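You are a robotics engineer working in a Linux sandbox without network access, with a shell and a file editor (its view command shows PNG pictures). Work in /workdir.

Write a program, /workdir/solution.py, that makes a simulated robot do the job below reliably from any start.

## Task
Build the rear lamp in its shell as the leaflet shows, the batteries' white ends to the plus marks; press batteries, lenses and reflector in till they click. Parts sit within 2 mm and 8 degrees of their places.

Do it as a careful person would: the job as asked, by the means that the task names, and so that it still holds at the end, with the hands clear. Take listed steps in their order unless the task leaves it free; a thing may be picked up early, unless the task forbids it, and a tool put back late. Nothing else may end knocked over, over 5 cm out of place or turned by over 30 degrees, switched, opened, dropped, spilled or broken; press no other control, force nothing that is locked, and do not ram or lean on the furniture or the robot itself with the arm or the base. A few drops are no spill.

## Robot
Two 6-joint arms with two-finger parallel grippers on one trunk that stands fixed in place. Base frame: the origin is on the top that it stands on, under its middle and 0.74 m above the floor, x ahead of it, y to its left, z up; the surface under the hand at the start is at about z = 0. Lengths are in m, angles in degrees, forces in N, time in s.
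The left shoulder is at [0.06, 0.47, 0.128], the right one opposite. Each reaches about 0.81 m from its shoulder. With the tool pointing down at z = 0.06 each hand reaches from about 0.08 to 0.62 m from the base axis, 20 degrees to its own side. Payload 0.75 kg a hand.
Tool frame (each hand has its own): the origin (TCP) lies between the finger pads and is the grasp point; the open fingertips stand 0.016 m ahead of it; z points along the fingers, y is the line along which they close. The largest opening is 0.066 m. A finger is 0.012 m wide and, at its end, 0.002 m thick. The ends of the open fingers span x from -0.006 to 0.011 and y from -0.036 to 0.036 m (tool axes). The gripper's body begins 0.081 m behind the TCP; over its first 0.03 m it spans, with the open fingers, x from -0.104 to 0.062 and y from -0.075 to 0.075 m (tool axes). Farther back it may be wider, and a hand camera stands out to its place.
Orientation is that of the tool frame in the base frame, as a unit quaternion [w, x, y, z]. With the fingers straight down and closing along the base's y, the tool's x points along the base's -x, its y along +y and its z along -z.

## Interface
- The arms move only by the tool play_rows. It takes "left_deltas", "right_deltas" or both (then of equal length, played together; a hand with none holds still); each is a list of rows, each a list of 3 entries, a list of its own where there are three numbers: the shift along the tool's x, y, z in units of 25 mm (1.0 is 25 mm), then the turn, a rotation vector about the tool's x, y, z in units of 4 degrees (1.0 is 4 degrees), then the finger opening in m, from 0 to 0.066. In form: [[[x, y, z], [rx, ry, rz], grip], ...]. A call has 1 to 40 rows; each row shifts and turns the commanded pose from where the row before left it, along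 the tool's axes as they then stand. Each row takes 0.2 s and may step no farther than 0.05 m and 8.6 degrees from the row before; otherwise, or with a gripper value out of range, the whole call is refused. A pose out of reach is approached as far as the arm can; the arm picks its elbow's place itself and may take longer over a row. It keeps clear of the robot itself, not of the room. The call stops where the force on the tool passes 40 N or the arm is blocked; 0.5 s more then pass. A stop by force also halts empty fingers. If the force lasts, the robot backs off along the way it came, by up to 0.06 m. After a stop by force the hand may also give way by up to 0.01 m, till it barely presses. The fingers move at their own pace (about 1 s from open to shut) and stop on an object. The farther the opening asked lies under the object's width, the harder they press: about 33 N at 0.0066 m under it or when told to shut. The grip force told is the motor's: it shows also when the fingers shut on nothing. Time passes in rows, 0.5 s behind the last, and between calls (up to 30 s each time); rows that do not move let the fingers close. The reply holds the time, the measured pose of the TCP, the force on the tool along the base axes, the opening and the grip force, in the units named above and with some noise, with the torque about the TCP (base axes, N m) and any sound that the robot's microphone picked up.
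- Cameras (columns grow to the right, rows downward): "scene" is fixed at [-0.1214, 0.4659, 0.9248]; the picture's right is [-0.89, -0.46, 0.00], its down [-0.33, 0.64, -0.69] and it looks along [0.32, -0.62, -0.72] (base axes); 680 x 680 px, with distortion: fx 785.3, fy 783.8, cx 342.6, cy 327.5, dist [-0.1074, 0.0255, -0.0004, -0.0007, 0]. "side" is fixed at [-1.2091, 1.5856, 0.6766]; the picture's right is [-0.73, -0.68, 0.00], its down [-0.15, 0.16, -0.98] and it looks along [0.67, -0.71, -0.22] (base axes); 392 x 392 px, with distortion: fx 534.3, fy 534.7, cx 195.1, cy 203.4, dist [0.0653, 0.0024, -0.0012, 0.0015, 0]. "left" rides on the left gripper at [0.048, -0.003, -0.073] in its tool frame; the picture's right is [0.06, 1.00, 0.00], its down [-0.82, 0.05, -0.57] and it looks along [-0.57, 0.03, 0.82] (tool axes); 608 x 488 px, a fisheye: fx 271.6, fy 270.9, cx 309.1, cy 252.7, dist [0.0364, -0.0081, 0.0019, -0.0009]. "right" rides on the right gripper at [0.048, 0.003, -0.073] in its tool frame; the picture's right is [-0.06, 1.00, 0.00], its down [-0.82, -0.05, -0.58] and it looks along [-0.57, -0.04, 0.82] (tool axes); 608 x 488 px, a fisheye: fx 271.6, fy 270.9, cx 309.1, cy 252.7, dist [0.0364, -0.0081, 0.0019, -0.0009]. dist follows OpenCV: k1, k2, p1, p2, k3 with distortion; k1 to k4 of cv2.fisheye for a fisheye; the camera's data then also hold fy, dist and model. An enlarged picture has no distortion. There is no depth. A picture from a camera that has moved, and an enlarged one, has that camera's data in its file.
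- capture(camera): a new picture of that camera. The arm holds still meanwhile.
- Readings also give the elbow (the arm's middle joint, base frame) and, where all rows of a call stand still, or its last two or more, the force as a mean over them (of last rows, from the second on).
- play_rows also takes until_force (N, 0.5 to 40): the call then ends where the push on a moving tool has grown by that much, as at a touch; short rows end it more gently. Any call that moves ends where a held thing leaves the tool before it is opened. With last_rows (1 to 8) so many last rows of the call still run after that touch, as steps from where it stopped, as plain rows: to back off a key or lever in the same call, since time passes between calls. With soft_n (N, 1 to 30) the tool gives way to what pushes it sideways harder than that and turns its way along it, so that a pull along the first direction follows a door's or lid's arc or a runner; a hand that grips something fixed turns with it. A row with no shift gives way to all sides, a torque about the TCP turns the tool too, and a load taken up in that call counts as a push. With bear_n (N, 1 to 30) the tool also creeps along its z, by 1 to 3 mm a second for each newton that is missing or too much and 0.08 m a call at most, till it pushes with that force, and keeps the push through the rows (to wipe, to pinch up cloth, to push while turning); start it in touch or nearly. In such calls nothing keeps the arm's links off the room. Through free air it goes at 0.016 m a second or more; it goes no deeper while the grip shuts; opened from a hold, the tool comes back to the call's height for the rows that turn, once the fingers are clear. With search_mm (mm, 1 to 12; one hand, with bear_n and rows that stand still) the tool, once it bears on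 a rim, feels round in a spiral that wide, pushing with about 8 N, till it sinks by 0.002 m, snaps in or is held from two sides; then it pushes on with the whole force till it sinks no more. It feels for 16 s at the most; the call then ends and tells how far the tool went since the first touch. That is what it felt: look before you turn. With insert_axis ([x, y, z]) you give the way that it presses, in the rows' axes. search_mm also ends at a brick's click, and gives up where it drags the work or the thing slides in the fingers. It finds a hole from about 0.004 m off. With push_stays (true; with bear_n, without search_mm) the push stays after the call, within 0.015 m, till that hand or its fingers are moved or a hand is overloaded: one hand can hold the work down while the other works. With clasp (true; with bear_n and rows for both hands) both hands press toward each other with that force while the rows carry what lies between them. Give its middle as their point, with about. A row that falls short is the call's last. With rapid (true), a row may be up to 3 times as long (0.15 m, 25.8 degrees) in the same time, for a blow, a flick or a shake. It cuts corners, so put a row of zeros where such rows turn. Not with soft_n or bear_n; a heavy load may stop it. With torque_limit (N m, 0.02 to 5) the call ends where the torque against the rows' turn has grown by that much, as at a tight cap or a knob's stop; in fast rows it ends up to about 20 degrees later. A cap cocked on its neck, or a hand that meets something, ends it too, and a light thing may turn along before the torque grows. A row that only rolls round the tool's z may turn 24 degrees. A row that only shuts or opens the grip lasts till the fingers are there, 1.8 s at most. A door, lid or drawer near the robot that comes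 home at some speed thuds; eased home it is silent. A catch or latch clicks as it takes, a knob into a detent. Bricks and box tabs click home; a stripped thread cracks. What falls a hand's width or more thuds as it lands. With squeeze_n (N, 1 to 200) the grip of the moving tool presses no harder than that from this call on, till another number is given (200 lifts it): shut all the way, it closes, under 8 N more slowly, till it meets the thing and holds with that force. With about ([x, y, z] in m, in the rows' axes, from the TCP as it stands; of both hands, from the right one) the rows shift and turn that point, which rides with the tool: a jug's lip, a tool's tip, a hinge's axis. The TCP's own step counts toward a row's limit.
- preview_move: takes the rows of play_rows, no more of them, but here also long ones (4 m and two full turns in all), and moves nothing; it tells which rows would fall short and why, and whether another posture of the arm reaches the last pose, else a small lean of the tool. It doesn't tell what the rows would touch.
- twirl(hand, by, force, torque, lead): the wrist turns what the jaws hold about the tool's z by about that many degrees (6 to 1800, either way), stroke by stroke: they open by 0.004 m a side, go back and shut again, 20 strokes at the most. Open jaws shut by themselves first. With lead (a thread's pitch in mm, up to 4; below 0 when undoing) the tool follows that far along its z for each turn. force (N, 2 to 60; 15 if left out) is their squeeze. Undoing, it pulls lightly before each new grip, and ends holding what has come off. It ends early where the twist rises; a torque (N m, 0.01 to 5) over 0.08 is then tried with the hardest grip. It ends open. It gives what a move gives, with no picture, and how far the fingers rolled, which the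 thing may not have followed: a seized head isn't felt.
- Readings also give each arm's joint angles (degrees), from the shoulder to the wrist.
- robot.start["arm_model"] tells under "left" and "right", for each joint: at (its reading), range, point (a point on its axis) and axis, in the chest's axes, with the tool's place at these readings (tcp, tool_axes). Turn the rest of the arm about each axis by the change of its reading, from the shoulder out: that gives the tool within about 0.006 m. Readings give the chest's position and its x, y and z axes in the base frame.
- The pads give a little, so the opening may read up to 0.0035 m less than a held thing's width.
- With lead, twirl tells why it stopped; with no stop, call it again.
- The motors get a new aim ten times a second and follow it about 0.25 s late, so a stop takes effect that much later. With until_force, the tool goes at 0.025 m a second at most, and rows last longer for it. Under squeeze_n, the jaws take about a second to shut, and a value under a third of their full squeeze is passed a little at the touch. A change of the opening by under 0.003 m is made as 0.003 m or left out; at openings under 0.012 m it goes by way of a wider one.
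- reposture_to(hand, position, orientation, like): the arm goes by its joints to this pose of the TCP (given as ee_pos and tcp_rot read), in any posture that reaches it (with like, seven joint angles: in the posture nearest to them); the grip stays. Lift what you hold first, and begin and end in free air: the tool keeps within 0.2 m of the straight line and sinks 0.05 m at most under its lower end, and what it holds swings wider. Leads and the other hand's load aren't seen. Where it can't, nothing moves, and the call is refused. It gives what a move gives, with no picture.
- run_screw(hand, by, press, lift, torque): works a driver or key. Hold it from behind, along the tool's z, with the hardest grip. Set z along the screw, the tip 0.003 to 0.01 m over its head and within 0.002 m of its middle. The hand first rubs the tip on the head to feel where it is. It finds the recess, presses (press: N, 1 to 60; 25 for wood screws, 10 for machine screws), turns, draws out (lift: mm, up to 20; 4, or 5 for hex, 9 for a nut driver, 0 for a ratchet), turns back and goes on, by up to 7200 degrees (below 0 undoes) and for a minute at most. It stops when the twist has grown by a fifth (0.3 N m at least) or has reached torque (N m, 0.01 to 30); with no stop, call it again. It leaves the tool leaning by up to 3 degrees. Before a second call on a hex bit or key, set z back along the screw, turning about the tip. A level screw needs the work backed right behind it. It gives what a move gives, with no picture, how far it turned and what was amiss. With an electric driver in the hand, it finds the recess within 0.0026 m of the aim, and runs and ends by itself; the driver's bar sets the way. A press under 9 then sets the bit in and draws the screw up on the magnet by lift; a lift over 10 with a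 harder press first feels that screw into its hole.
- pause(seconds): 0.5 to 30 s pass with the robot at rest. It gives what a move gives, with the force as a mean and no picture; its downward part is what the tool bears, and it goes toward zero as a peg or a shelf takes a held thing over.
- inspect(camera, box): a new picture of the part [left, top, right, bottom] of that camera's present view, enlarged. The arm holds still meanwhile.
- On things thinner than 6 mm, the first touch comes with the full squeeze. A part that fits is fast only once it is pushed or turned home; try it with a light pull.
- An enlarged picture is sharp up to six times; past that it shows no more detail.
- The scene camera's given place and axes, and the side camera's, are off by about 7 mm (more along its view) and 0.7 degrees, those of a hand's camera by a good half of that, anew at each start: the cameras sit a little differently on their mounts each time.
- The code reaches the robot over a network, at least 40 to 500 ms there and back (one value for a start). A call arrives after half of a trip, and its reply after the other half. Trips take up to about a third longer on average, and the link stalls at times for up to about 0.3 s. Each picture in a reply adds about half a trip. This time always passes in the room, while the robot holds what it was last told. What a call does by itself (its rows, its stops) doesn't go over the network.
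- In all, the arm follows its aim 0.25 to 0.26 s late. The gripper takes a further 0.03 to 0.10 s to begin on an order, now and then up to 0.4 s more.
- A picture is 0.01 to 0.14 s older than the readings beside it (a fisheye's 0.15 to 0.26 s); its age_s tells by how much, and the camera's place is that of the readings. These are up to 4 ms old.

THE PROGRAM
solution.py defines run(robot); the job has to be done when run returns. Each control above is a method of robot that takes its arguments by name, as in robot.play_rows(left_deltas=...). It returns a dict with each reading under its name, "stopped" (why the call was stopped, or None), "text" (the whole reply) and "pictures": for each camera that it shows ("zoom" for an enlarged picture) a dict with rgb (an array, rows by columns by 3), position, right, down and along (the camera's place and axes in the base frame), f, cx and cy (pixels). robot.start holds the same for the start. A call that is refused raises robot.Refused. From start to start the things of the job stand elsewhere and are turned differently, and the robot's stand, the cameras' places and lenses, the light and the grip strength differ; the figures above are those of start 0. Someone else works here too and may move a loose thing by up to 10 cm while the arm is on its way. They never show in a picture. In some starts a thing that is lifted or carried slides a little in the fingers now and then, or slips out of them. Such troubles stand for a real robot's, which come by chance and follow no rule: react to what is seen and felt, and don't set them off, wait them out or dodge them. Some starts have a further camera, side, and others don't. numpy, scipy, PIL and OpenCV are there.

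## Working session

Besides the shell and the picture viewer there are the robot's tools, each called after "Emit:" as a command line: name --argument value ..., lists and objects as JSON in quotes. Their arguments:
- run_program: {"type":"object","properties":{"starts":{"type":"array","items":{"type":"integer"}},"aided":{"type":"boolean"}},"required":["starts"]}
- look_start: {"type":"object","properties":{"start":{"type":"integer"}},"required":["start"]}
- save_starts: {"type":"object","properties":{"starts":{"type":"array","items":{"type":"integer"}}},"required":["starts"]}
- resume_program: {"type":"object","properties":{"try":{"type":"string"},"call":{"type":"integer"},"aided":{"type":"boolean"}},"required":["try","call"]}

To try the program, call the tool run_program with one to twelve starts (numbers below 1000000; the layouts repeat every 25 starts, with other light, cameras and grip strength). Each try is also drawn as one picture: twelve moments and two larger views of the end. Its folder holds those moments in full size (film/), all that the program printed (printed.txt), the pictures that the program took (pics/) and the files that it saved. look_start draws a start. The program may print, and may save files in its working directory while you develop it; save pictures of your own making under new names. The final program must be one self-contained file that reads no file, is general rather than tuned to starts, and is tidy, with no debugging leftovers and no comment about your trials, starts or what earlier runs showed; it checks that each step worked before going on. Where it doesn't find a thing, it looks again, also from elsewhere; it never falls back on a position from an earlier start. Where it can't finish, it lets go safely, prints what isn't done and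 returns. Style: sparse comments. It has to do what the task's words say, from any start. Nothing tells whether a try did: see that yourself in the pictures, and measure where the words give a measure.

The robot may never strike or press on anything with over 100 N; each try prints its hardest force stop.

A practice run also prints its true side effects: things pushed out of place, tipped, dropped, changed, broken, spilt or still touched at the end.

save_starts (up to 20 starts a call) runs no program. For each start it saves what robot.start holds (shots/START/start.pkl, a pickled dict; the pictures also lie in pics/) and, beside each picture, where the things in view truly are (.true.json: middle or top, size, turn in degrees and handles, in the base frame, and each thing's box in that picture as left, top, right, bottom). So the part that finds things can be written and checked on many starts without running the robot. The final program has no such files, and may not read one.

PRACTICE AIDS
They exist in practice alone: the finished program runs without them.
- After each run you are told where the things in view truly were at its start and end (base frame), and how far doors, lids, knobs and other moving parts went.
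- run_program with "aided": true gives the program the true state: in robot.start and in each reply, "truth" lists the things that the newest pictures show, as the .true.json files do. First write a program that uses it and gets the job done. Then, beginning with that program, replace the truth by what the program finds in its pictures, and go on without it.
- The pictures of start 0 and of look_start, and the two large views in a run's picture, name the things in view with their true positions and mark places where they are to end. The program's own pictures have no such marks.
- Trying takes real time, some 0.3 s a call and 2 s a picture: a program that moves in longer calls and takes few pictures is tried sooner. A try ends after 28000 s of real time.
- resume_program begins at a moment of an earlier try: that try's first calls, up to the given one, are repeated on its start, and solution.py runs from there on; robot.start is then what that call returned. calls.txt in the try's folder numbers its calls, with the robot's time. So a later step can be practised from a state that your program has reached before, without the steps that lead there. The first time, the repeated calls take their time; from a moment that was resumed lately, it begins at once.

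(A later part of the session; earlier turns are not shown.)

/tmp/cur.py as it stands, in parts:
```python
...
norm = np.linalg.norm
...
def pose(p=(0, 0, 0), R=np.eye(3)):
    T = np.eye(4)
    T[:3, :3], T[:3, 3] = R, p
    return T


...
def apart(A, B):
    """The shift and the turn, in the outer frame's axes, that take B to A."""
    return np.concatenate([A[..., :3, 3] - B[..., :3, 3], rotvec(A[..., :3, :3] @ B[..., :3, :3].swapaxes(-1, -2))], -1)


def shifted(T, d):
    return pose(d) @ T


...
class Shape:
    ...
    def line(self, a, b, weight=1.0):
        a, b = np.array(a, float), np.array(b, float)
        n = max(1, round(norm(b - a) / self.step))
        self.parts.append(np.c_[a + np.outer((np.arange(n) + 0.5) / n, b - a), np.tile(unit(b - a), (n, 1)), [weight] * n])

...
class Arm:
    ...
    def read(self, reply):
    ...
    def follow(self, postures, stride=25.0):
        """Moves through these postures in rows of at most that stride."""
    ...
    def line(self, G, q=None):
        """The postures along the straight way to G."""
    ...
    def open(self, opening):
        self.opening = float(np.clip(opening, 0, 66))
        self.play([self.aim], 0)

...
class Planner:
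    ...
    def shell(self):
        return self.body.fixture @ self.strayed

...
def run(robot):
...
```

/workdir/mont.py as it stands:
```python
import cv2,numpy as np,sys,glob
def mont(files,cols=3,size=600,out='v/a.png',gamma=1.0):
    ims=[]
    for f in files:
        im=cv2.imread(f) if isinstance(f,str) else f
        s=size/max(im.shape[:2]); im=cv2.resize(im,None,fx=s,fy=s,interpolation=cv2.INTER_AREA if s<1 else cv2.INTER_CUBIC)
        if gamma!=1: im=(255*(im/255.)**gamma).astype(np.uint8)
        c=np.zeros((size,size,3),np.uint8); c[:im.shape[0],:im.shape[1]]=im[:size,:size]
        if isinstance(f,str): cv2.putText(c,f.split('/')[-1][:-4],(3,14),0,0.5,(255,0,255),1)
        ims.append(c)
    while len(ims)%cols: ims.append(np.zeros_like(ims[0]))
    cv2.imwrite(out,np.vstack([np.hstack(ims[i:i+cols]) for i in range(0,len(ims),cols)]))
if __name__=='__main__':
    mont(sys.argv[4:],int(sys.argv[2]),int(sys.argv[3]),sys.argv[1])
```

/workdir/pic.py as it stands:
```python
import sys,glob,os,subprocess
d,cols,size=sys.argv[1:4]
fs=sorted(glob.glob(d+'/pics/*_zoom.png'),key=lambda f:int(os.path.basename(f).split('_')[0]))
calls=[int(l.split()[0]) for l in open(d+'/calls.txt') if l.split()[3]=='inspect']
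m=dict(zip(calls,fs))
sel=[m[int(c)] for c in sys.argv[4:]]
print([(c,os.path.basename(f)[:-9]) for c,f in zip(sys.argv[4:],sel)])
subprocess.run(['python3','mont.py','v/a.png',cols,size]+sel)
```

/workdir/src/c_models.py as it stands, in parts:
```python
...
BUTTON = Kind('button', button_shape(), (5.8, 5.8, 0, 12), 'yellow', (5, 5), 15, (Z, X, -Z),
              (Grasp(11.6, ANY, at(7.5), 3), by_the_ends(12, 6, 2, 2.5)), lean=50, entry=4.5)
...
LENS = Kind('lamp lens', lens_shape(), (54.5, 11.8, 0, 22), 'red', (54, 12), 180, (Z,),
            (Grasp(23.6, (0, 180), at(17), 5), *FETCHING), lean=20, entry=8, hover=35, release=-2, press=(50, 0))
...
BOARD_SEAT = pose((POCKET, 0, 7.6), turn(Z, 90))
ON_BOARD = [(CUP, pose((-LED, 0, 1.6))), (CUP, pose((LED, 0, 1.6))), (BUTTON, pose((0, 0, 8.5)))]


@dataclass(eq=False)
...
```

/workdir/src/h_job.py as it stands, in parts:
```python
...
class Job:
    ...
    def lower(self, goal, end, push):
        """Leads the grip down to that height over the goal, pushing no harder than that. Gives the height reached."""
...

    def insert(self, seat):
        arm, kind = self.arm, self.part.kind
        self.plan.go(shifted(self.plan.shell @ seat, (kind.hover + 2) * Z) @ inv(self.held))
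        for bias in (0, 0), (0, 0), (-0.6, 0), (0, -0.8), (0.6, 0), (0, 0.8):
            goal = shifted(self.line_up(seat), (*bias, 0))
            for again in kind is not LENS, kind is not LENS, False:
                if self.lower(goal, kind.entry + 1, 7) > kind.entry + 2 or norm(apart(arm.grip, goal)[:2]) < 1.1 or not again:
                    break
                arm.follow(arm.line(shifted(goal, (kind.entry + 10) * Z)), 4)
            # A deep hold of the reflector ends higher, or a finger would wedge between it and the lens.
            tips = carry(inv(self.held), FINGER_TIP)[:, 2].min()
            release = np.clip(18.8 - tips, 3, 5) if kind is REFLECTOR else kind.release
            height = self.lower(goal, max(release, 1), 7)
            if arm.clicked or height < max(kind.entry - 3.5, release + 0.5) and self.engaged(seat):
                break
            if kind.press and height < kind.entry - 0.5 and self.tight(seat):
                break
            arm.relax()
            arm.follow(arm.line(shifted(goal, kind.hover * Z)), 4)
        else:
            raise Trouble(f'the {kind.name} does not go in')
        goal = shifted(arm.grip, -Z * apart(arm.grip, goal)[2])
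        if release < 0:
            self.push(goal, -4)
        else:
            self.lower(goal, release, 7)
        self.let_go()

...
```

```bash
cd /workdir && python3 - <<'E'
p='src/h_job.py'
s=open(p).read()
old=s[s.index("            for again in kind is not LENS"):s.index("            # A deep hold")]
s=s.replace(old,"            self.approach(goal)\n")
s=s.replace('''    def insert(self, seat):''','''    def approach(self, goal):
        """Lowers the held part to the first rim that it must pass, and starts anew if it is off its line there."""
        arm, kind = self.arm, self.part.kind
        gates, ways = ((kind.entry + 1, 1.1),), self.shell[:3, :2]
        if kind is LENS:
            gates, ways = ((OVER_CUPS + 2, 0.7), (OVER_CUPS - 1, 1.1)), ways[:, :1]
        for attempt in range(3 * len(gates)):
            if attempt:
                arm.follow(arm.line(shifted(goal, (gates[0][0] + 9) * Z)), 4)
            if all(self.lower(goal, height, 7) > height + 1 or norm(apart(arm.grip, goal)[:3] @ ways) < width
                   for height, width in gates):
                return

    def insert(self, seat):''')
open(p,'w').write(s)
p='src/c_models.py'
s=open(p).read()
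s=s.replace("(BUTTON, pose((0, 0, 8.5)))]\n","(BUTTON, pose((0, 0, 8.5)))]\nOVER_CUPS = 16.5  # how far above its seat the lens's edge meets the cups' rims\n")
open(p,'w').write(s)
E
cat src/g_find.py
```

```text
# ---------------------------------------------------------------- finding things in a picture

class Sheet:
    """A view as it would look from straight above, true at one height, with a pixel for each mm."""

    def __init__(self, view, height, white=np.ones(3), half=180):
        eye = view.camera[:3, 3]
        along = view.camera[:3, :3] @ unit(np.r_[np.array(view.rgb.shape[1::-1]) / 2 - view.centre, view.f])
        corner = (eye + along * (height - eye[2]) / min(along[2], -0.3))[:2] - half
        self.height, self.view = height, view
        self.points = np.dstack(np.mgrid[:2 * half, :2 * half, :1][..., 0]) + np.r_[corner, height]
        self.uv = view.pixels(carry(inv(view.camera), self.points)).astype(np.float32)
        self.seen = view.inside(self.uv, 1)
        shrink = max(view.f / norm(eye - self.points[half, half]) * 0.35, 0.5)
        smooth = cv2.GaussianBlur(view.rgb, (0, 0), shrink)
        self.rgb = cv2.remap(smooth, self.uv, None, cv2.INTER_LINEAR, borderMode=cv2.BORDER_REPLICATE) / white
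        self.level = np.log(self.rgb + 10).astype(np.float32)

    def blank(self, corners):
        """Leaves out what a body with these corners covers."""
        mask = np.zeros(self.view.rgb.shape[:2], np.uint8)
        uv = self.view.pixels(carry(inv(self.view.camera), corners))
        cv2.fillConvexPoly(mask, cv2.convexHull(np.clip(uv, -5000, 5000).astype(np.int32)), 1)
        self.seen &= cv2.remap(mask, self.uv, None, cv2.INTER_NEAREST) == 0

    def match(self, layers, size, yaws):
        """The best response to a turned stencil, and its turn. layers: pairs of a map and its weights over u, v."""
        x, y = np.mgrid[-size:size + 1, -size:size + 1]
        responses = []
        for yaw in np.radians(yaws):
            u, v = x * np.cos(yaw) + y * np.sin(yaw), y * np.cos(yaw) - x * np.sin(yaw)
            responses.append(sum(cv2.filter2D((layer * self.seen).astype(np.float32), -1, weights(u, v).astype(np.float32),
                                              borderType=cv2.BORDER_CONSTANT) for layer, weights in layers))
        return np.max(responses, 0), np.array(yaws)[np.argmax(responses, 0)]

    def peaks(self, response, yaw, least, spacing, count):
        """The strength, place and turn of the best responses."""
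        found = np.argwhere((response == ndimage.maximum_filter(response, 2 * spacing + 1)) & (response > least) & self.seen)
        found = sorted(map(tuple, found), key=lambda at: -response[at])[:count]
        return [(response[at], self.points[at], yaw[at]) for at in found]


def mean_over(mask):
    return mask / mask.sum()


def spot_shell(view):
    """Where a dark box stands between four blue corners, or None."""
    sheet = Sheet(view, 10)
    r, g, b = np.moveaxis(sheet.level, 2, 0)
    blue, dark = ramp(b - r, 0.2, 0.4), ramp(np.percentile(g[sheet.seen], 80) - g, 0.5, 0.9) * ramp(r - b, 0.4, 0.25)

    def corners(u, v):
        return mean_over((abs(u) < 41) & (abs(v) < 80) & (abs(u) > 12) & (abs(v) > 45) & ((abs(u) > 29) | (abs(v) > 68)))

    def box(u, v):
        return mean_over((abs(u) < 27) & (abs(v) < 66))

    layers = [(blue, lambda u, v: corners(u, v) - box(u, v)), (dark, lambda u, v: box(u, v) / 2)]
    for _, place, yaw in sheet.peaks(*sheet.match(layers, 92, range(-90, 90, 4)), 0.7, 30, 1):
        note('spot', _, place, yaw)  #D
        return pose(place * (1, 1, 0.4), turn(Z, yaw))


def facing(view, shell):
    """Turns the shell's pose so that the pocket with the contacts and the lettering is at -x."""
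    floor = np.array([(x, y, 4) for x in np.arange(-18, -9.0) for y in np.arange(-52, 53.0)])
    contrast = []
    for side in (1, -1):
        uv = view.pixels(carry(inv(view.camera) @ shell, floor * (side, 1, 1))).astype(np.float32)
        contrast.append(cv2.remap(view.rgb, uv[None], None, cv2.INTER_LINEAR).std())
    note('facing', np.array(contrast))  #D
    return shell if contrast[0] > contrast[1] else shell @ pose(R=turn(Z, 180))


def mat_white(view, shell):
    """The colour that the white mat has in this camera."""
    sheet = Sheet(view, shell[2, 3])
    near = sheet.rgb[sheet.seen & (norm(sheet.points - shell[:3, 3], axis=2) < 125)]
    white = np.median(near[near.sum(1) > np.median(near.sum(1))], 0)
    return white / white.mean()


def colour_map(level, colour):
    r, g, b = np.moveaxis(level, -1, 0)
    if colour == 'green':
        return ramp(g - r, 0.1, 0.35) * ramp(g - b, 0, 0.12)
    if colour == 'red':
        return ramp(r - g, 0.25, 0.6) * ramp(g - b - 0.6 * (r - g), 0.15, -0.1)
    if colour == 'yellow':
        return ramp(g - b, 0.5, 0.85) * ramp(r - g, 0.4, 0.28)
    return ramp(r - g, 0.22, 0.33) * ramp(g - b, 0.2, 0.4) * ramp(r - g, 0.9, 0.7)


def slopes(sheet):
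    """Edge strength from 0 to 1, with twice the edge's direction as its phase."""
    gx, gy = (cv2.Sobel(sheet.level.mean(2), cv2.CV_32F, *d, scale=1 / 8) for d in ((1, 0), (0, 1)))
    return (gy + 1j * gx) ** 2 / (gx ** 2 + gy ** 2 + 0.03 ** 2)


def rings(sheet):
    """How much each point looks like the middle of a cup's rim."""
    def ring(u, v):
        return mean_over(abs(np.hypot(u, v) - 7.4) < 1.5) * np.exp(2j * np.arctan2(v, u))

    slope = slopes(sheet)
    return sheet.match([(slope.real, lambda u, v: ring(u, v).real), (slope.imag, lambda u, v: ring(u, v).imag)], 10, [0])[0]


def patch_stencil(long, wide):
    def stencil(u, v):
        out = np.maximum(abs(u) - long, abs(v) - wide)
        return mean_over(out < 0) - mean_over((out > 3) & (out < 8))
    return stencil


def spots(sheet, kind, thorough):
    """The strength, place and turn of what may be a part of this kind."""
    long, wide = kind.patch
    if kind.colour:
        response, yaw = sheet.match([(colour_map(sheet.level, kind.colour), patch_stencil(long, wide))], long + 9,
                                    range(0, 180, 6 if long > wide else 180))
        return sheet.peaks(response, yaw, 0.3, wide + 4, 4)
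    response, yaw = sheet.match([(abs(slopes(sheet)), patch_stencil(long, wide))], long + 9, [0])
    return sheet.peaks(np.maximum(rings(sheet), response * thorough), yaw, 0.25, 8, 6)


def on_bare_ground(sheet, place):
    """A cup stands on bare ground, unlike a wheel's hub."""
    distance = np.where(sheet.seen, norm((sheet.points - place)[..., :2], axis=2), np.inf)
    near, far = (sheet.level[abs(distance - r) < 3].mean(1) for r in (14.5, 30))
    return max(ramp(np.median(near) - np.median(far), -0.3, -0.14), 0.2) if len(near) and len(far) else 1.0


def marks(view, T):
    """How plainly the front of a red part at T shows the lens's hole, and the reflector's prisms."""
    square_on = unit(carry(inv(T), view.camera[:3, 3]) - 22 * Z)[2]
    front = np.dstack(np.mgrid[-50:50:0.3, -12:12:0.3, 22:23][..., 0])
    uv = view.pixels(carry(inv(view.camera) @ T, front)).astype(np.float32)
    level = np.log(cv2.remap(view.rgb, uv, None, cv2.INTER_LINEAR) + np.float32(20))
    u, v = 0.3 * np.mgrid[-28:29, -28:29]
    out, sector = np.hypot(u, v) - 6.5, heading((u, v)) // 30 % 12
    stencils = [np.subtract(*(mean_over((sector == k) & (abs(out - r) < 0.6)) for r in (0.7, -0.7))) for k in range(12)]
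    ring = np.percentile([norm(cv2.filter2D(level, -1, stencil), axis=2) for stencil in stencils], 25, axis=0)[:, 33:48].max(1)
    hole = np.log(max(ring[159:175].max() / (np.median(ring) + 0.003) / 2.7, 1))
    grain = np.clip(level - cv2.GaussianBlur(level, (0, 0), 4), -0.05, 0.05)[:, 13:67, 0]
    power = (abs(np.fft.rfft(grain, axis=0)) ** 2).sum(1) + 1e-9
    prisms = 10 * max(power[39:47].sum() / power.sum() - 0.12, 0)
    return np.array([hole * (abs(square_on) > 0.4), prisms * (square_on > 0.4)])


def resting(kind, up, place, yaw):
    """A part that lies over that place with this direction up and its length turned by yaw."""
    T = pose(R=turn(Z, yaw) @ (turn(X, 180) if up[2] == -1 else swing(up, Z)))
    T = shifted(T, place - carry(T, kind.middle))
    return shifted(T, Z * (place[2] - kind.bottom(T)))


def lying_doubt(kind, T, shift, tilt, yaw):
    """The doubt about a part that lies on the table; it tilts about its top, which is best seen."""
    top = kind.middle + T[2, :3] * (kind.high - kind.low) / 2
    doubts = doubt((shift, shift, min(shift, 3), tilt, tilt, yaw), pose(top, T[:3, :3].T))
    doubts[5] *= not kind.round
    return doubts


def oddness(kind, T):
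    """What it takes to believe that a part lies otherwise than usual."""
    up = T[2, 2]
    return 0.0 if abs(up - kind.rests[0][2]) < 0.5 else 0.14 if up < -0.5 and kind.round else 0.07


def slide(kind, view, found, doubts, covers):
    """Tries the fit of a red part farther along its length, since glare can pass for its ends."""
    T, least = found[0], found[1] + 0.05
    for x in range(-28, 29, 4) if kind.colour == 'red' else ():
        other = fit(kind.shape, view, T @ pose(x * X), doubts, covers, 1000)
        if other[1] > least:
            note('  SLID', x, other[1], found[1])  #D
            found, least = other, other[1]
    return found


def recognise(view, kind, rests, place, yaw, ground, covers):
    """The different ways that a part may lie at a spot, the best first."""
    eye, found = view.camera[:3, 3], []
    for k, up in enumerate(rests):
        rolled = kind.round and k == 1
        for more in range(0, 360, 30) if rolled else (0,) if kind.fold <= 180 and up[2] else (0, 180):
            T = resting(kind, up, np.r_[place[:2], ground], yaw + more)
            middle = carry(T, kind.middle)
            patch = eye + (place - eye) * (middle[2] - eye[2]) / (place[2] - eye[2])
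            T = shifted(T, patch - middle + 5.5 * T[:3, 2] * (kind is BATTERY))
            for shift, tilt in ((4, 5), (0.7, 3)) if kind.long else ((2.5, 6), (0.4, 9), (0.3, 2)):
                doubts = lying_doubt(kind, T, shift, tilt, 4 * shift if rolled else 1 + shift)
                T, score = fit(kind.shape, view, T, doubts, covers, int(800 * (1 + shift)))
            T, score = slide(kind, view, (T, score), lying_doubt(kind, T, 1.5, 2, 2), covers)
            found.append(Part(kind, T, score - oddness(kind, T)))
    ways = []
    for part in by_merit(found):
        if all(angle(part.T[:3, 2], way.T[:3, 2]) > 40 or kind is BOARD for way in ways):
            ways.append(part)
    return ways


def polish(kind, view, T, covers):
    """Fits a lying part again from many guesses near T, since it may lean on something."""
    best = fit(kind.shape, view, T, lying_doubt(kind, T, 1.5, 2, 2), covers, 3000)
    T, least = best[0], best[1] + 0.03
    spread = lying_doubt(kind, T, 4, 4, 0) if kind.long else lying_doubt(kind, T, 0.3, 12, 0)
    for d in np.random.default_rng(0).normal(size=(16, 6)):
        guess = T @ twist(spread @ d)
        found = fit(kind.shape, view, guess, lying_doubt(kind, guess, 2 if kind.long else 0.6, 4, 1), covers, 1000)
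        if found[1] > least:
            best, least = found, found[1]
    return slide(kind, view, best, lying_doubt(kind, T, 1.5, 2, 2), covers)


def by_merit(parts):
    return sorted(parts, key=lambda part: -part.merit)


def sift(found):
    """The likeliest few of each kind, each once. What lies within a larger part is likely a piece of that."""
    kept = []
    for kind in KINDS:
        larger, same = [p for p in kept if p.merit > 0.4 and not kind.long], []
        for part in (p for p in found if p.kind is kind):
            part.merit *= 0.3 if any(p.distance(part.middle) < 2 for p in larger) else 1
        for part in by_merit(p for p in found if p.kind is kind and p.merit > 0.08):
            if len(same) < 6 and all(p.distance(part.middle) > 2 for p in same):
                same.append(part)
        kept += same
    return kept


def free_spots(view, shell, white, room):
    """Bare places on the mat with that much room all round, the roomiest first."""
    sheet = Sheet(view, shell[2, 3], white)
    r, g, b = np.moveaxis(sheet.level, 2, 0)
    bare = sheet.seen & (abs(slopes(sheet)) < 0.5) & (abs(r - b) < 0.2) & (g > np.percentile(g[sheet.seen], 90) - 0.7)
    gap = ndimage.distance_transform_edt(bare)
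    return [place for _, place, _ in sheet.peaks(gap, gap, room, 25, 1)]
```

```bash
cd /workdir && sed -n 455,600p runs/086_start279/calls.txt | awk '{printf "%s%s ", $1, substr($4,1,2)}'; python3 pic.py runs/086_start279 5 340 483 486 489 491 493 495 497 499 501 503 505 507 509 511 513 515 517 519 522 524
```

```text
455pl 456in 457pl 458pl 459pl 460pl 461pl 462pl 463pl 464pl 465pl 466pl 467pl 468pl 469pl 470pl 471pl 472pl 473pl 474pl 475pl 476pl 477in 478pl 479in 480in 481pl 482in 483in 484pl 485in 486in 487pl 488in 489in 490pl 491in 492pl 493in 494pl 495in 496pl 497in 498pl 499in 500pl 501in 502pl 503in 504pl 505in 506pl 507in 508pl 509in 510pl 511in 512pl 513in 514pl 515in 516pl 517in 518pl 519in 520pl 521pl 522in 523pl 524in 525pl 526pl 527in 528pl 529in 530pl 531in 532pl 533in 534pl 535in 536pl 537pl 538in 539pl 540in 541pl 542in 543pl 544in 545pl 546in 547pl 548in 549pl 550in 551pl 552in 553pl 554in 555pl 556pl 557in 558pl 559in 560pl 561in 562pl 563in 564pl 565in 566pl 567pl 568in 569pl 570in 571pl 572in 573pl 574pl 575in 576pr 577pl 578in 579pl 580in 581pl 582in 583pr 584pl 585in 586pl 587pl 588pl 589pl 590in 591pl 592in 593pl 594in 595pl 596in 597pl 598in 599pl 600in [('483', '533'), ('486', '536'), ('489', '539'), ('491', '541'), ('493', '543'), ('495', '545'), ('497', '547'), ('499', '549'), ('501', '551'), ('503', '553'), ('505', '556'), ('507', '558'), ('509', '560'), ('511', '562'), ('513', '564'), ('515', '566'), ('517', '568'), ('519', '570'), ('522', '574'), ('524', '576')]
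```

View /workdir/v/a.png

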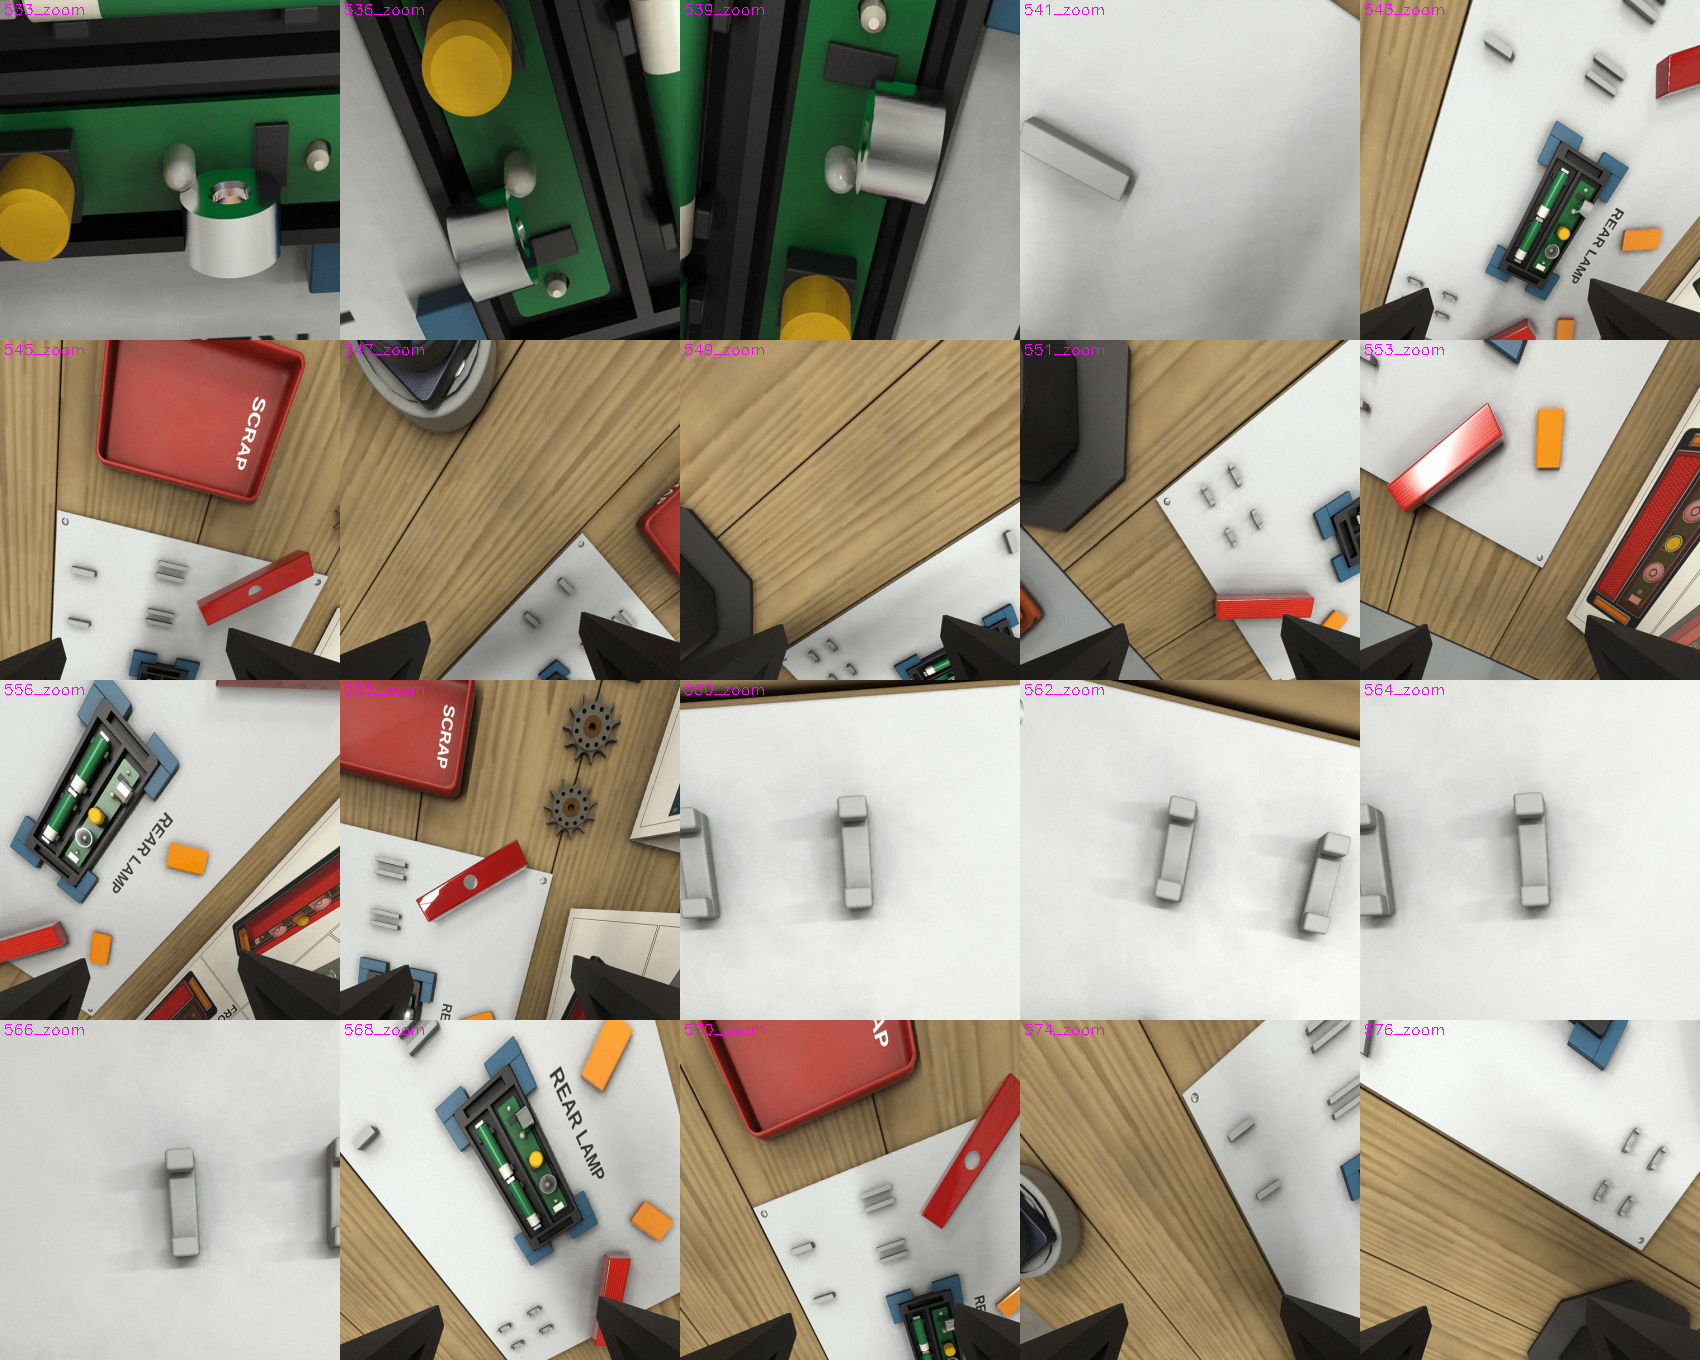

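```bash
cd /workdir && python3 - <<'E'
L=[l.split() for l in open('runs/086_start279/calls.txt')]
sel=[]
for i,l in enumerate(L):
    if int(l[0])>490 and l[3]=='inspect' and L[i-1][3]=='play_rows' and any(L[i-k][3]=='preview_move' for k in (2,3)): sel.append(l[0])
print(sel)
import subprocess
subprocess.run(['python3','pic.py','runs/086_start279','6','280']+sel[:18])
E
sed -n 60,119p src/c_models.py; cat src/b_fit.py
```

```text
[('578', '633'), ('585', '640'), ('653', '712'), ('740', '802'), ('748', '810'), ('829', '894'), ('917', '984'), ('999', '1069'), ('1084', '1156'), ('1174', '1247'), ('1262', '1337')]
['578', '585', '653', '740', '748', '829', '917', '999', '1084', '1174', '1262']
        s.hull(np.r_[tip, root])
    return s


def board_shape():
    s = Shape(1.5)
    s.box(-49, 49, -8.5, 8.5, 0, 1.6, 1, 0, 0.5)
    s.box(-5.9, 5.9, -5.9, 5.9, 1.6, 8.5, 2, 1, 1)
    s.box(34, 39, -5, 5, 1.6, 2.7, 1.5, 0, 0.3)
    s.box(-47.5, -41.9, -5, 5, 1.6, 3.4, 1.5, 0, 0.5)
    s.cylinder(0, 0, 2.25, 8.5, 11.6)
    for z in (8.5, 11.6):
        s.circle((0, 0, z), 2.25, 0.7)
    for x in (-LED, LED):
        s.cylinder(x, 0, 2.47, 1.6, 6.35)
        s.circle((x, 0, 1.6), 2.47)
        s.domes.append((np.array([x, 0, 6.35]), 2.47))
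    for x in (-38, 44):
        s.circle((x, 0, 1.6), 1.86, 1.5)
    return s


def cup_shape():
    s = Shape(0.8)
    s.rods.append((0 * Z, 10 * Z, 7.8, 0.5))
    for z, r, weight in ((10, 7.8, 1), (10, 6.94, 1), (0, 7.8, 0.35), (2.2, 2.75, 1.8), (0, 2.75, 0.3)):
        s.circle((0, 0, z), r, weight)
    wall = np.array([(2.9, 0, 0), (7.8, 0, 0), (7.8, 0, 10), (7.25, 0, 10), (2.9, 0, 2.2)])
    for a in range(0, 360, 30):
        s.hull(np.r_[wall @ turn(Z, a), wall @ turn(Z, a + 31)])
    return s


def button_shape():
    s = Shape(0.8)
    s.cylinder(0, 0, 5.8, 0, 10.5)
    for z, r in ((0, 2.4), (0, 5.8), (10.5, 5.8), (12, 4.6)):
        s.circle((0, 0, z), r)
    return s


def battery_shape():
    """z points to the white end."""
    s = Shape(1.0)
    s.cylinder(0, 0, 5.15, -22.1, 20.9)
    for z in (-22.1, 11.1, 20.9):
        s.circle((0, 0, z), 5.15, 2)
    return s


def prism(step, levels, ends=1.0):
    """A chamfered box; each level gives half its length and width, its height and its weight."""
    s = Shape(step)
    rings = np.array([[(i * x, j * y, z) for i, j in CORNERS] for x, y, z, _ in levels])
    for ring, level in zip(rings, levels):
        for k in range(4):
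            s.line(ring[k - 1], ring[k], level[3] * (1 if k % 2 else ends))
    s.hull(rings.reshape(-1, 3))
    return s, rings



# ---------------------------------------------------------------- edge models and their fit to a picture

class Shape:
    """Edges to look for in a picture, and convex solids that hide edges."""

    def __init__(self, step):
        self.step, self.parts, self.rods, self.domes, self.solids = step, [], [], [], []

    def line(self, a, b, weight=1.0):
        a, b = np.array(a, float), np.array(b, float)
        n = max(1, round(norm(b - a) / self.step))
        self.parts.append(np.c_[a + np.outer((np.arange(n) + 0.5) / n, b - a), np.tile(unit(b - a), (n, 1)), [weight] * n])

    def loop(self, corners, weight=1.0):
        for a, b in zip(corners, np.roll(corners, -1, 0)):
            self.line(a, b, weight)

    def rect(self, x0, x1, y0, y1, z, weight=1.0):
        self.loop([(x0, y0, z), (x1, y0, z), (x1, y1, z), (x0, y1, z)], weight)

    def circle(self, centre, r, weight=1.0, start=0, span=360):
        n = max(round(span / 30), round(np.radians(span) * r / self.step))
        t = np.radians(start + span * (np.arange(n) + 0.5) / n)
        out = np.c_[np.cos(t), np.sin(t), 0 * t]
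        self.parts.append(np.c_[centre + r * out, np.cross(Z, out), [weight] * n])

    def hull(self, corners):
        planes = np.unique(ConvexHull(corners).equations.round(6), axis=0)
        self.solids.append(planes)

    def block(self, x0, x1, y0, y1, z0, z1):
        (x0, x1), (y0, y1) = sorted((x0, x1)), sorted((y0, y1))
        self.solids.append(np.c_[np.r_[np.eye(3), -np.eye(3)], [-x1, -y1, -z1, x0, y0, z0]])

    def box(self, x0, x1, y0, y1, z0, z1, top=1.0, sides=1.0, foot=1.0):
        self.block(x0, x1, y0, y1, z0, z1)
        self.rect(x0, x1, y0, y1, z1, top)
        self.rect(x0, x1, y0, y1, z0, foot)
        for x in (x0, x1):
            for y in (y0, y1):
                self.line((x, y, z0), (x, y, z1), sides)

    def cylinder(self, x, y, r, z0, z1, weight=1.0):
        self.rods.append((np.array([x, y, z0]), np.array([x, y, z1]), r, weight))
        t = np.radians(np.arange(0, 360, 18))
        k = r * np.cos(np.radians(9))
        side = np.c_[np.cos(t), np.sin(t), 0 * t, -k - x * np.cos(t) - y * np.sin(t)]
        self.solids.append(np.r_[side, [(0, 0, 1, -z1), (0, 0, -1, z0)]])

    def edges(self, eye):
        """Rows of point, tangent and weight, with the outlines of round bodies as seen from eye."""
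        rims = Shape(self.step)
        for a, b, r, weight in self.rods:
            side = np.cross(unit(b - a), eye - a)
            sine = r / max(norm(side), r)
            for k in (-1, 1):
                out = r * (k * np.sqrt(1 - sine ** 2) * unit(side) + sine * np.cross(unit(side), unit(b - a)))
                rims.line(a + out, b + out, weight)
        for centre, r in self.domes:
            R = swing(Z, eye - centre)
            rims.circle((0, 0, 0), r)
            rows = rims.parts[-1]
            rows[:, :3], rows[:, 3:6] = centre + rows[:, :3] @ R.T, rows[:, 3:6] @ R.T
            rows[:, 6] = rows[:, 2] > centre[2]
        rows = np.concatenate(self.parts + rims.parts)
        return rows[rows[:, 6] != 0]

    def hides(self, points, eye, grow=-0.04):
        hidden = np.zeros(len(points), bool)
        for planes in self.solids:
            here = points @ planes[:, :3].T + planes[:, 3] - grow
            rate = (planes[:, :3] @ eye + planes[:, 3] - grow) - here
            cross = -here / np.where(abs(rate) < 1e-9, 1e-9, rate)
            enter = np.where(rate < 0, cross, 0).max(1)
            leave = np.where(rate >= 0, cross, 1).min(1)
            hidden |= np.maximum(enter, 0) < np.minimum(leave, 1)
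        return hidden


class View:
    """An enlarged picture. camera is the pose that it was taken from, as well as that is known."""

    def __init__(self, picture, camera=None):
        self.rgb, self.f = picture['rgb'], float(picture['f'])
        self.centre = np.array([picture['cx'], picture['cy']], float)
        self.camera = camera
        if self.f > 1000:
            size = round(len(self.rgb) * 850 / self.f)
            scale = size / len(self.rgb)
            self.rgb = cv2.resize(self.rgb, (size, size), interpolation=cv2.INTER_AREA)
            self.f, self.centre = self.f * scale, (self.centre + 0.5) * scale - 0.5
        level = np.log(self.rgb.astype(np.float32) + 25)
        level = cv2.GaussianBlur(level, (0, 0), 1.0)
        self.slopes = [cv2.Sobel(level, cv2.CV_32F, *d, scale=1 / 8) for d in ((1, 0), (0, 1))]

    def pixels(self, points):
        return self.centre + self.f * points[..., :2] / np.maximum(points[..., 2:], 1e-3)

    def inside(self, uv, margin=3):
        return np.all((uv > margin) & (uv < np.array(self.rgb.shape[1::-1]) - 1 - margin), axis=-1)

    def across(self, uv, normal, reach):
        """Edge strength along each normal, from -reach to reach pixels."""
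        steps = np.arange(-reach, reach + 1)
        along = normal[:, ::-1] * [1, -1]
        gx = gy = 0
        for side in (-1.5, 0, 1.5):
            at = ((uv + side * along)[:, None] + steps[:, None] * normal[:, None]).astype(np.float32)
            gx, gy = (total + cv2.remap(s, at[..., 0], at[..., 1], cv2.INTER_LINEAR) / 3
                      for total, s in zip((gx, gy), self.slopes))
        nx, ny = normal.T[..., None, None]
        return norm(gx * nx + gy * ny, axis=2), norm(gx * ny - gy * nx, axis=2)


def visible_edges(shape, T, view, covers):
    """The edges of a shape at T (camera frame) that are in the picture, and how each moves across with T."""
    eye = inv(T)[:3, 3]
    rows = shape.edges(eye)
    points = carry(T, rows[:, :3])
    keep = (points[:, 2] > 5) & view.inside(view.pixels(points))
    rows, points = rows[keep], points[keep]
    keep = ~shape.hides(rows[:, :3], eye)
    for cover, where, grow in covers:
        back = inv(where)
        keep &= ~cover.hides(carry(back, points), back[:3, 3], grow)
    rows, points = rows[keep], points[keep]
    uv = view.pixels(points)
    tangent = view.pixels(points + 0.1 * rows[:, 3:6] @ T[:3, :3].T) - uv
    normal = unit(tangent)[:, ::-1] * [1, -1]
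    weight = rows[:, 6] * np.minimum(1, norm(tangent, axis=1) * points[:, 2] / (0.1 * view.f))
    pull = np.c_[normal * view.f, -(normal * (uv - view.centre)).sum(1)] / points[:, 2:] @ T[:3, :3]
    return uv, normal, weight, np.c_[pull, np.radians(np.cross(rows[:, :3], pull))]


def edge_peaks(view, uv, normal, reach):
    """The place and the merit of the edges that cross each normal."""
    g, askew = view.across(uv, normal, reach + 1)
    before, mid, after = g[:, :-2], g[:, 1:-1], g[:, 2:]
    clean = np.maximum(mid - 0.7 * askew[:, 1:-1] - 0.004, 0)
    merit = np.where((mid > before) & (mid >= after), clean / (clean + 0.025), 0)
    place = np.arange(-reach, reach + 1) + np.clip(0.5 * (before - after) / np.minimum(before - 2 * mid + after, -1e-9), -1, 1)
    best = np.argsort(-merit, axis=1)[:, :max(3, reach // 3)]
    return np.take_along_axis(place, best, 1), np.take_along_axis(merit, best, 1)


def anneal(place, merit, weight, J, d, centre, widths):
    """Draws the pose steps d (one a row, in units of doubt) onto the edge peaks; centre is the guess."""
    for width in widths:
        gap = place - (d @ J.T)[..., None]
        like = merit * np.exp(-0.5 * (gap / width) ** 2)
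        share = like / (like.sum(2, keepdims=True) + 0.15)
        w = share.sum(2) * weight / width ** 2
        H = (w[:, None] * J.T) @ J + 4 * np.eye(6)
        push = ((share * gap).sum(2) * weight / width ** 2) @ J + 4 * (centre - d)
        d = d + np.linalg.solve(H, push[..., None])[..., 0]
    gap = place - (d @ J.T)[..., None]
    return d, (merit * np.exp(-0.5 * (gap / widths[-1]) ** 2)).max(2) @ weight


def doubt(spread, frame=np.eye(4)):
    """How far off a guess may be (mm, degrees) along and about the axes of a frame, given in the shape's own."""
    R, p = frame[:3, :3], frame[:3, 3]
    return np.block([[R, np.radians(np.cross(p, R.T).T)], [0 * R, R]]) * spread


def fit(shape, view, guess, doubts, covers=(), tries=1500):
    """The pose of a shape near the guess, and the share of its edges that the picture bears out."""
    T, rng, gone = inv(view.camera) @ guess, np.random.default_rng(0), np.zeros(6)
    covers = [(cover, inv(view.camera) @ where, grow) for cover, where, grow in covers]
    for stage in range(3):
        uv, normal, weight, J = visible_edges(shape, T, view, covers)
        if len(uv) < 12:
            return guess, 0.0
        J = J @ doubts
        if stage == 0:
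            reach = int(np.clip(2.5 * np.percentile(norm(J, axis=1), 75), 6, 70))
            place, merit = edge_peaks(view, uv, normal, reach)
            blur = max(1.5, reach / 14)
            table = (merit[..., None] * np.exp(-0.5 * ((np.arange(-reach - 1, reach + 2) - place[..., None]) / blur) ** 2)).max(1)
            table[:, [0, -1]] = 0
            d = rng.normal(size=(tries, 6)) * rng.uniform(0.2, 1.2, (tries, 1))
            for spread in (0.3, 0.12, 0):
                at = np.clip(np.rint(d @ J.T).astype(int) + reach + 1, 0, 2 * reach + 2)
                d = d[np.argsort(-(table[np.arange(len(J)), at] @ weight))[:30]]
                if spread:
                    d = np.r_[d, np.repeat(d, tries // 60, 0) + rng.normal(size=(30 * (tries // 60), 6)) * spread]
            d, widths = d[::3], np.geomspace(1.3 * blur, 1.2, 7)
        else:
            place, merit = edge_peaks(view, uv, normal, 6)
            d, widths = np.zeros((1, 6)), (1.6, 1.2, 1.0, 0.9, 0.9)
        d, score = anneal(place, merit, weight, J, d, -gone, widths)
        best = np.argmax(score - ((d + gone) ** 2).sum(1))
        T, gone = T @ twist(doubts @ d[best]), gone + d[best]
    return view.camera @ T, score[best] / weight.sum()
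```

View /workdir/v/a.png

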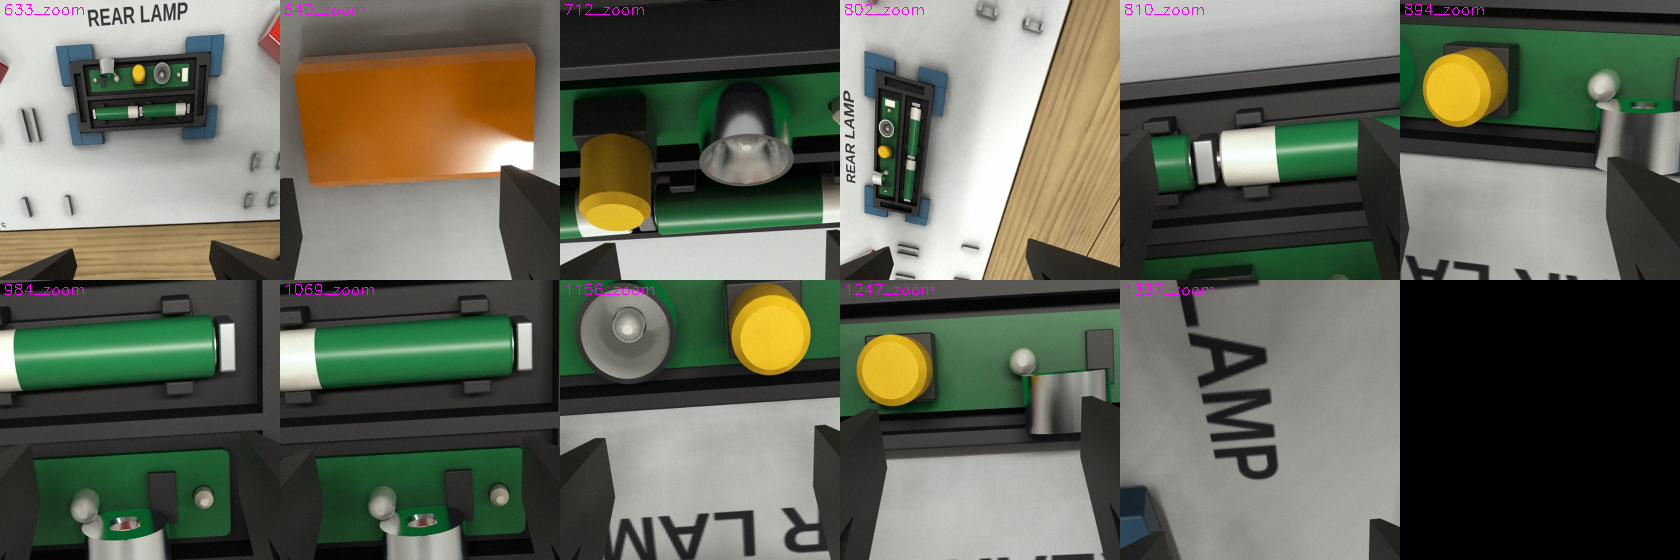

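```bash
cd /workdir && cat mk.sh; cat src/a_geom.py | sed -n 1,140p; cat runs/086_start279/pics/533_zoom.json | head -c 600
```

```text
#!/bin/bash
# dev build
cd /workdir; cat src/a_geom.py dbg0.py src/[b-z]*.py dbg1.py "$@" > solution.py; python3 -c "import solution"
"""Builds the rear lamp with the right arm, guided by its hand camera.

Edge models of the shell and the parts are fitted to enlarged pictures. Views of the shell calibrate the arm; then each
part is found, measured in the fingers, set in, and checked by sight and by its click. Lengths are in mm, angles in degrees.
"""
import re
from contextlib import suppress
from dataclasses import dataclass
from itertools import chain, product

import cv2
import numpy as np
from scipy import ndimage
from scipy.optimize import least_squares
from scipy.spatial import ConvexHull
from scipy.spatial.transform import Rotation

X, Y, Z = np.eye(3)
norm = np.linalg.norm

# For each joint: a middling angle, the lag from friction, the droop, the least step worth making, and N m a degree.
READY = np.array([0.0, -5, 95, 0, 90, 0])
PLAY = np.array([0.12, 0.72, 0.32, 0.14, 0.12, 0.15])
SAG = np.array([0, 0.8, -0.2, -0.4, 0.1, 0])
FINE = np.array([0.04, 0.05, 0.05, 0.08, 0.08, 0.15])
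STIFFNESS = np.array([3, 4, 4, 2, 2.6, 1])
STRETCHED, FOLDED = 55.0, 130.0

# The hand's shape, measured from the point between its fingertips.
FINGERTIPS = (3.8, 0, 16)
FINGER_TIP = np.array([(5.15, -0.1, 0), (-5.15, -0.1, 0), (-5.15, 1.5, 0), (5.15, 1.5, 0)])
FINGER_TAPER = np.array([(0.22, 0.075, -1), (-0.36, 0.095, -1), (-0.36, 0.36, -1), (0.21, 0.42, -1)])
CAMERA = np.array([44.0, 0, -88.5])
BULK = np.array([(x, y * side, z) for side in (-1, 1) for x, y, z in (
    (62, 21, -97), (50, 21, -85), (70, 21, -125), (15, 75, -97), (-15, 75, -97),
    (-60, 21, -120), (-108, 21, -127), (-129, 21, -166), (0, 40, -215))], float)
OUTLINE = np.r_[BULK, [(x, y * side, z) for side in (-1, 1) for x, y, z in (
    (0, 28, 0), (0, 46, -40), (0, 48, -97), (-35, 0, -97), (0, 40, -150))]]

# The height to travel at, and the places on the bench to look at.
TRAVEL = 60.0
MIDDLE = np.array([290.0, -210])
SURVEY = MIDDLE + [(0, 0), (0, 190), (-150, 150), (-150, -30), (-40, -190), (140, -200), (140, 0), (130, 190)]
OUTSKIRTS = MIDDLE + [(40, -320), (-190, 60), (-70, 310), (90, 300)]

CORNERS = ((1, 1), (-1, 1), (-1, -1), (1, -1))
PITCHES = np.arange(-180, 180, 5)


# ---------------------------------------------------------------- poses

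def unit(v):
    return v / (norm(v, axis=-1, keepdims=True) + 1e-12)


def ramp(value, low, high):
    return np.clip((value - low) / (high - low), 0, 1)


def turn(axis, degrees):
    return Rotation.from_rotvec(np.radians(degrees) * np.asarray(axis, float)).as_matrix()


def rotvec(R):
    return np.degrees(Rotation.from_matrix(R).as_rotvec())


def rigid(R):
    return Rotation.from_matrix(R).as_matrix()


def pose(p=(0, 0, 0), R=np.eye(3)):
    T = np.eye(4)
    T[:3, :3], T[:3, 3] = R, p
    return T


def inv(T):
    return pose(-T[:3, :3].T @ T[:3, 3], T[:3, :3].T)


def carry(T, points):
    points = np.asarray(points, float)
    if T.ndim > 2:
        return points @ T[..., :3, :3].swapaxes(-1, -2) + T[..., None, :3, 3]
    return points @ T[:3, :3].T + T[:3, 3]


def twist(d):
    return pose(d[:3], turn(d[3:], 1))


def untwist(T):
    return np.r_[T[:3, 3], rotvec(T[:3, :3])]


def apart(A, B):
    """The shift and the turn, in the outer frame's axes, that take B to A."""
    return np.concatenate([A[..., :3, 3] - B[..., :3, 3], rotvec(A[..., :3, :3] @ B[..., :3, :3].swapaxes(-1, -2))], -1)


def shifted(T, d):
    return pose(d) @ T


def camera_pose(picture):
    return pose(1000 * np.array(picture['position']), rigid(np.array([picture[k] for k in ('right', 'down', 'along')]).T))


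def around(point, radius):
    return point + radius * np.array([(x, y, z) for x, y in CORNERS for z in (-0.5, 0.5)])


def hand_down(yaw, pitch=0.0):
    """Fingers down; a positive pitch lowers the hand camera, a negative one the bracket opposite."""
    return turn(Z, yaw) @ np.diag([-1.0, 1, -1]) @ turn(Y, -pitch)


def heading(v):
    return np.degrees(np.arctan2(v[1], v[0]))


def angle(a, b):
    return np.degrees(np.arccos(np.clip(unit(a) @ unit(b), -1, 1)))


def swing(a, b):
    """The least rotation that takes direction a to direction b."""
    return turn(unit(np.cross(a, b)), angle(a, b))


def wrap(degrees):
    return (degrees + 180) % 360 - 180
{"position": [0.2895, -0.1896, 0.1487], "right": [0.1022, 0.9944, 0.025], "down": [0.6678, -0.0872, 0.7392], "along": [0.7373, -0.0589, -0.6731], "f": 1612.1, "cx": 338.1, "cy": 996.7, "age_s": 0.234}
```

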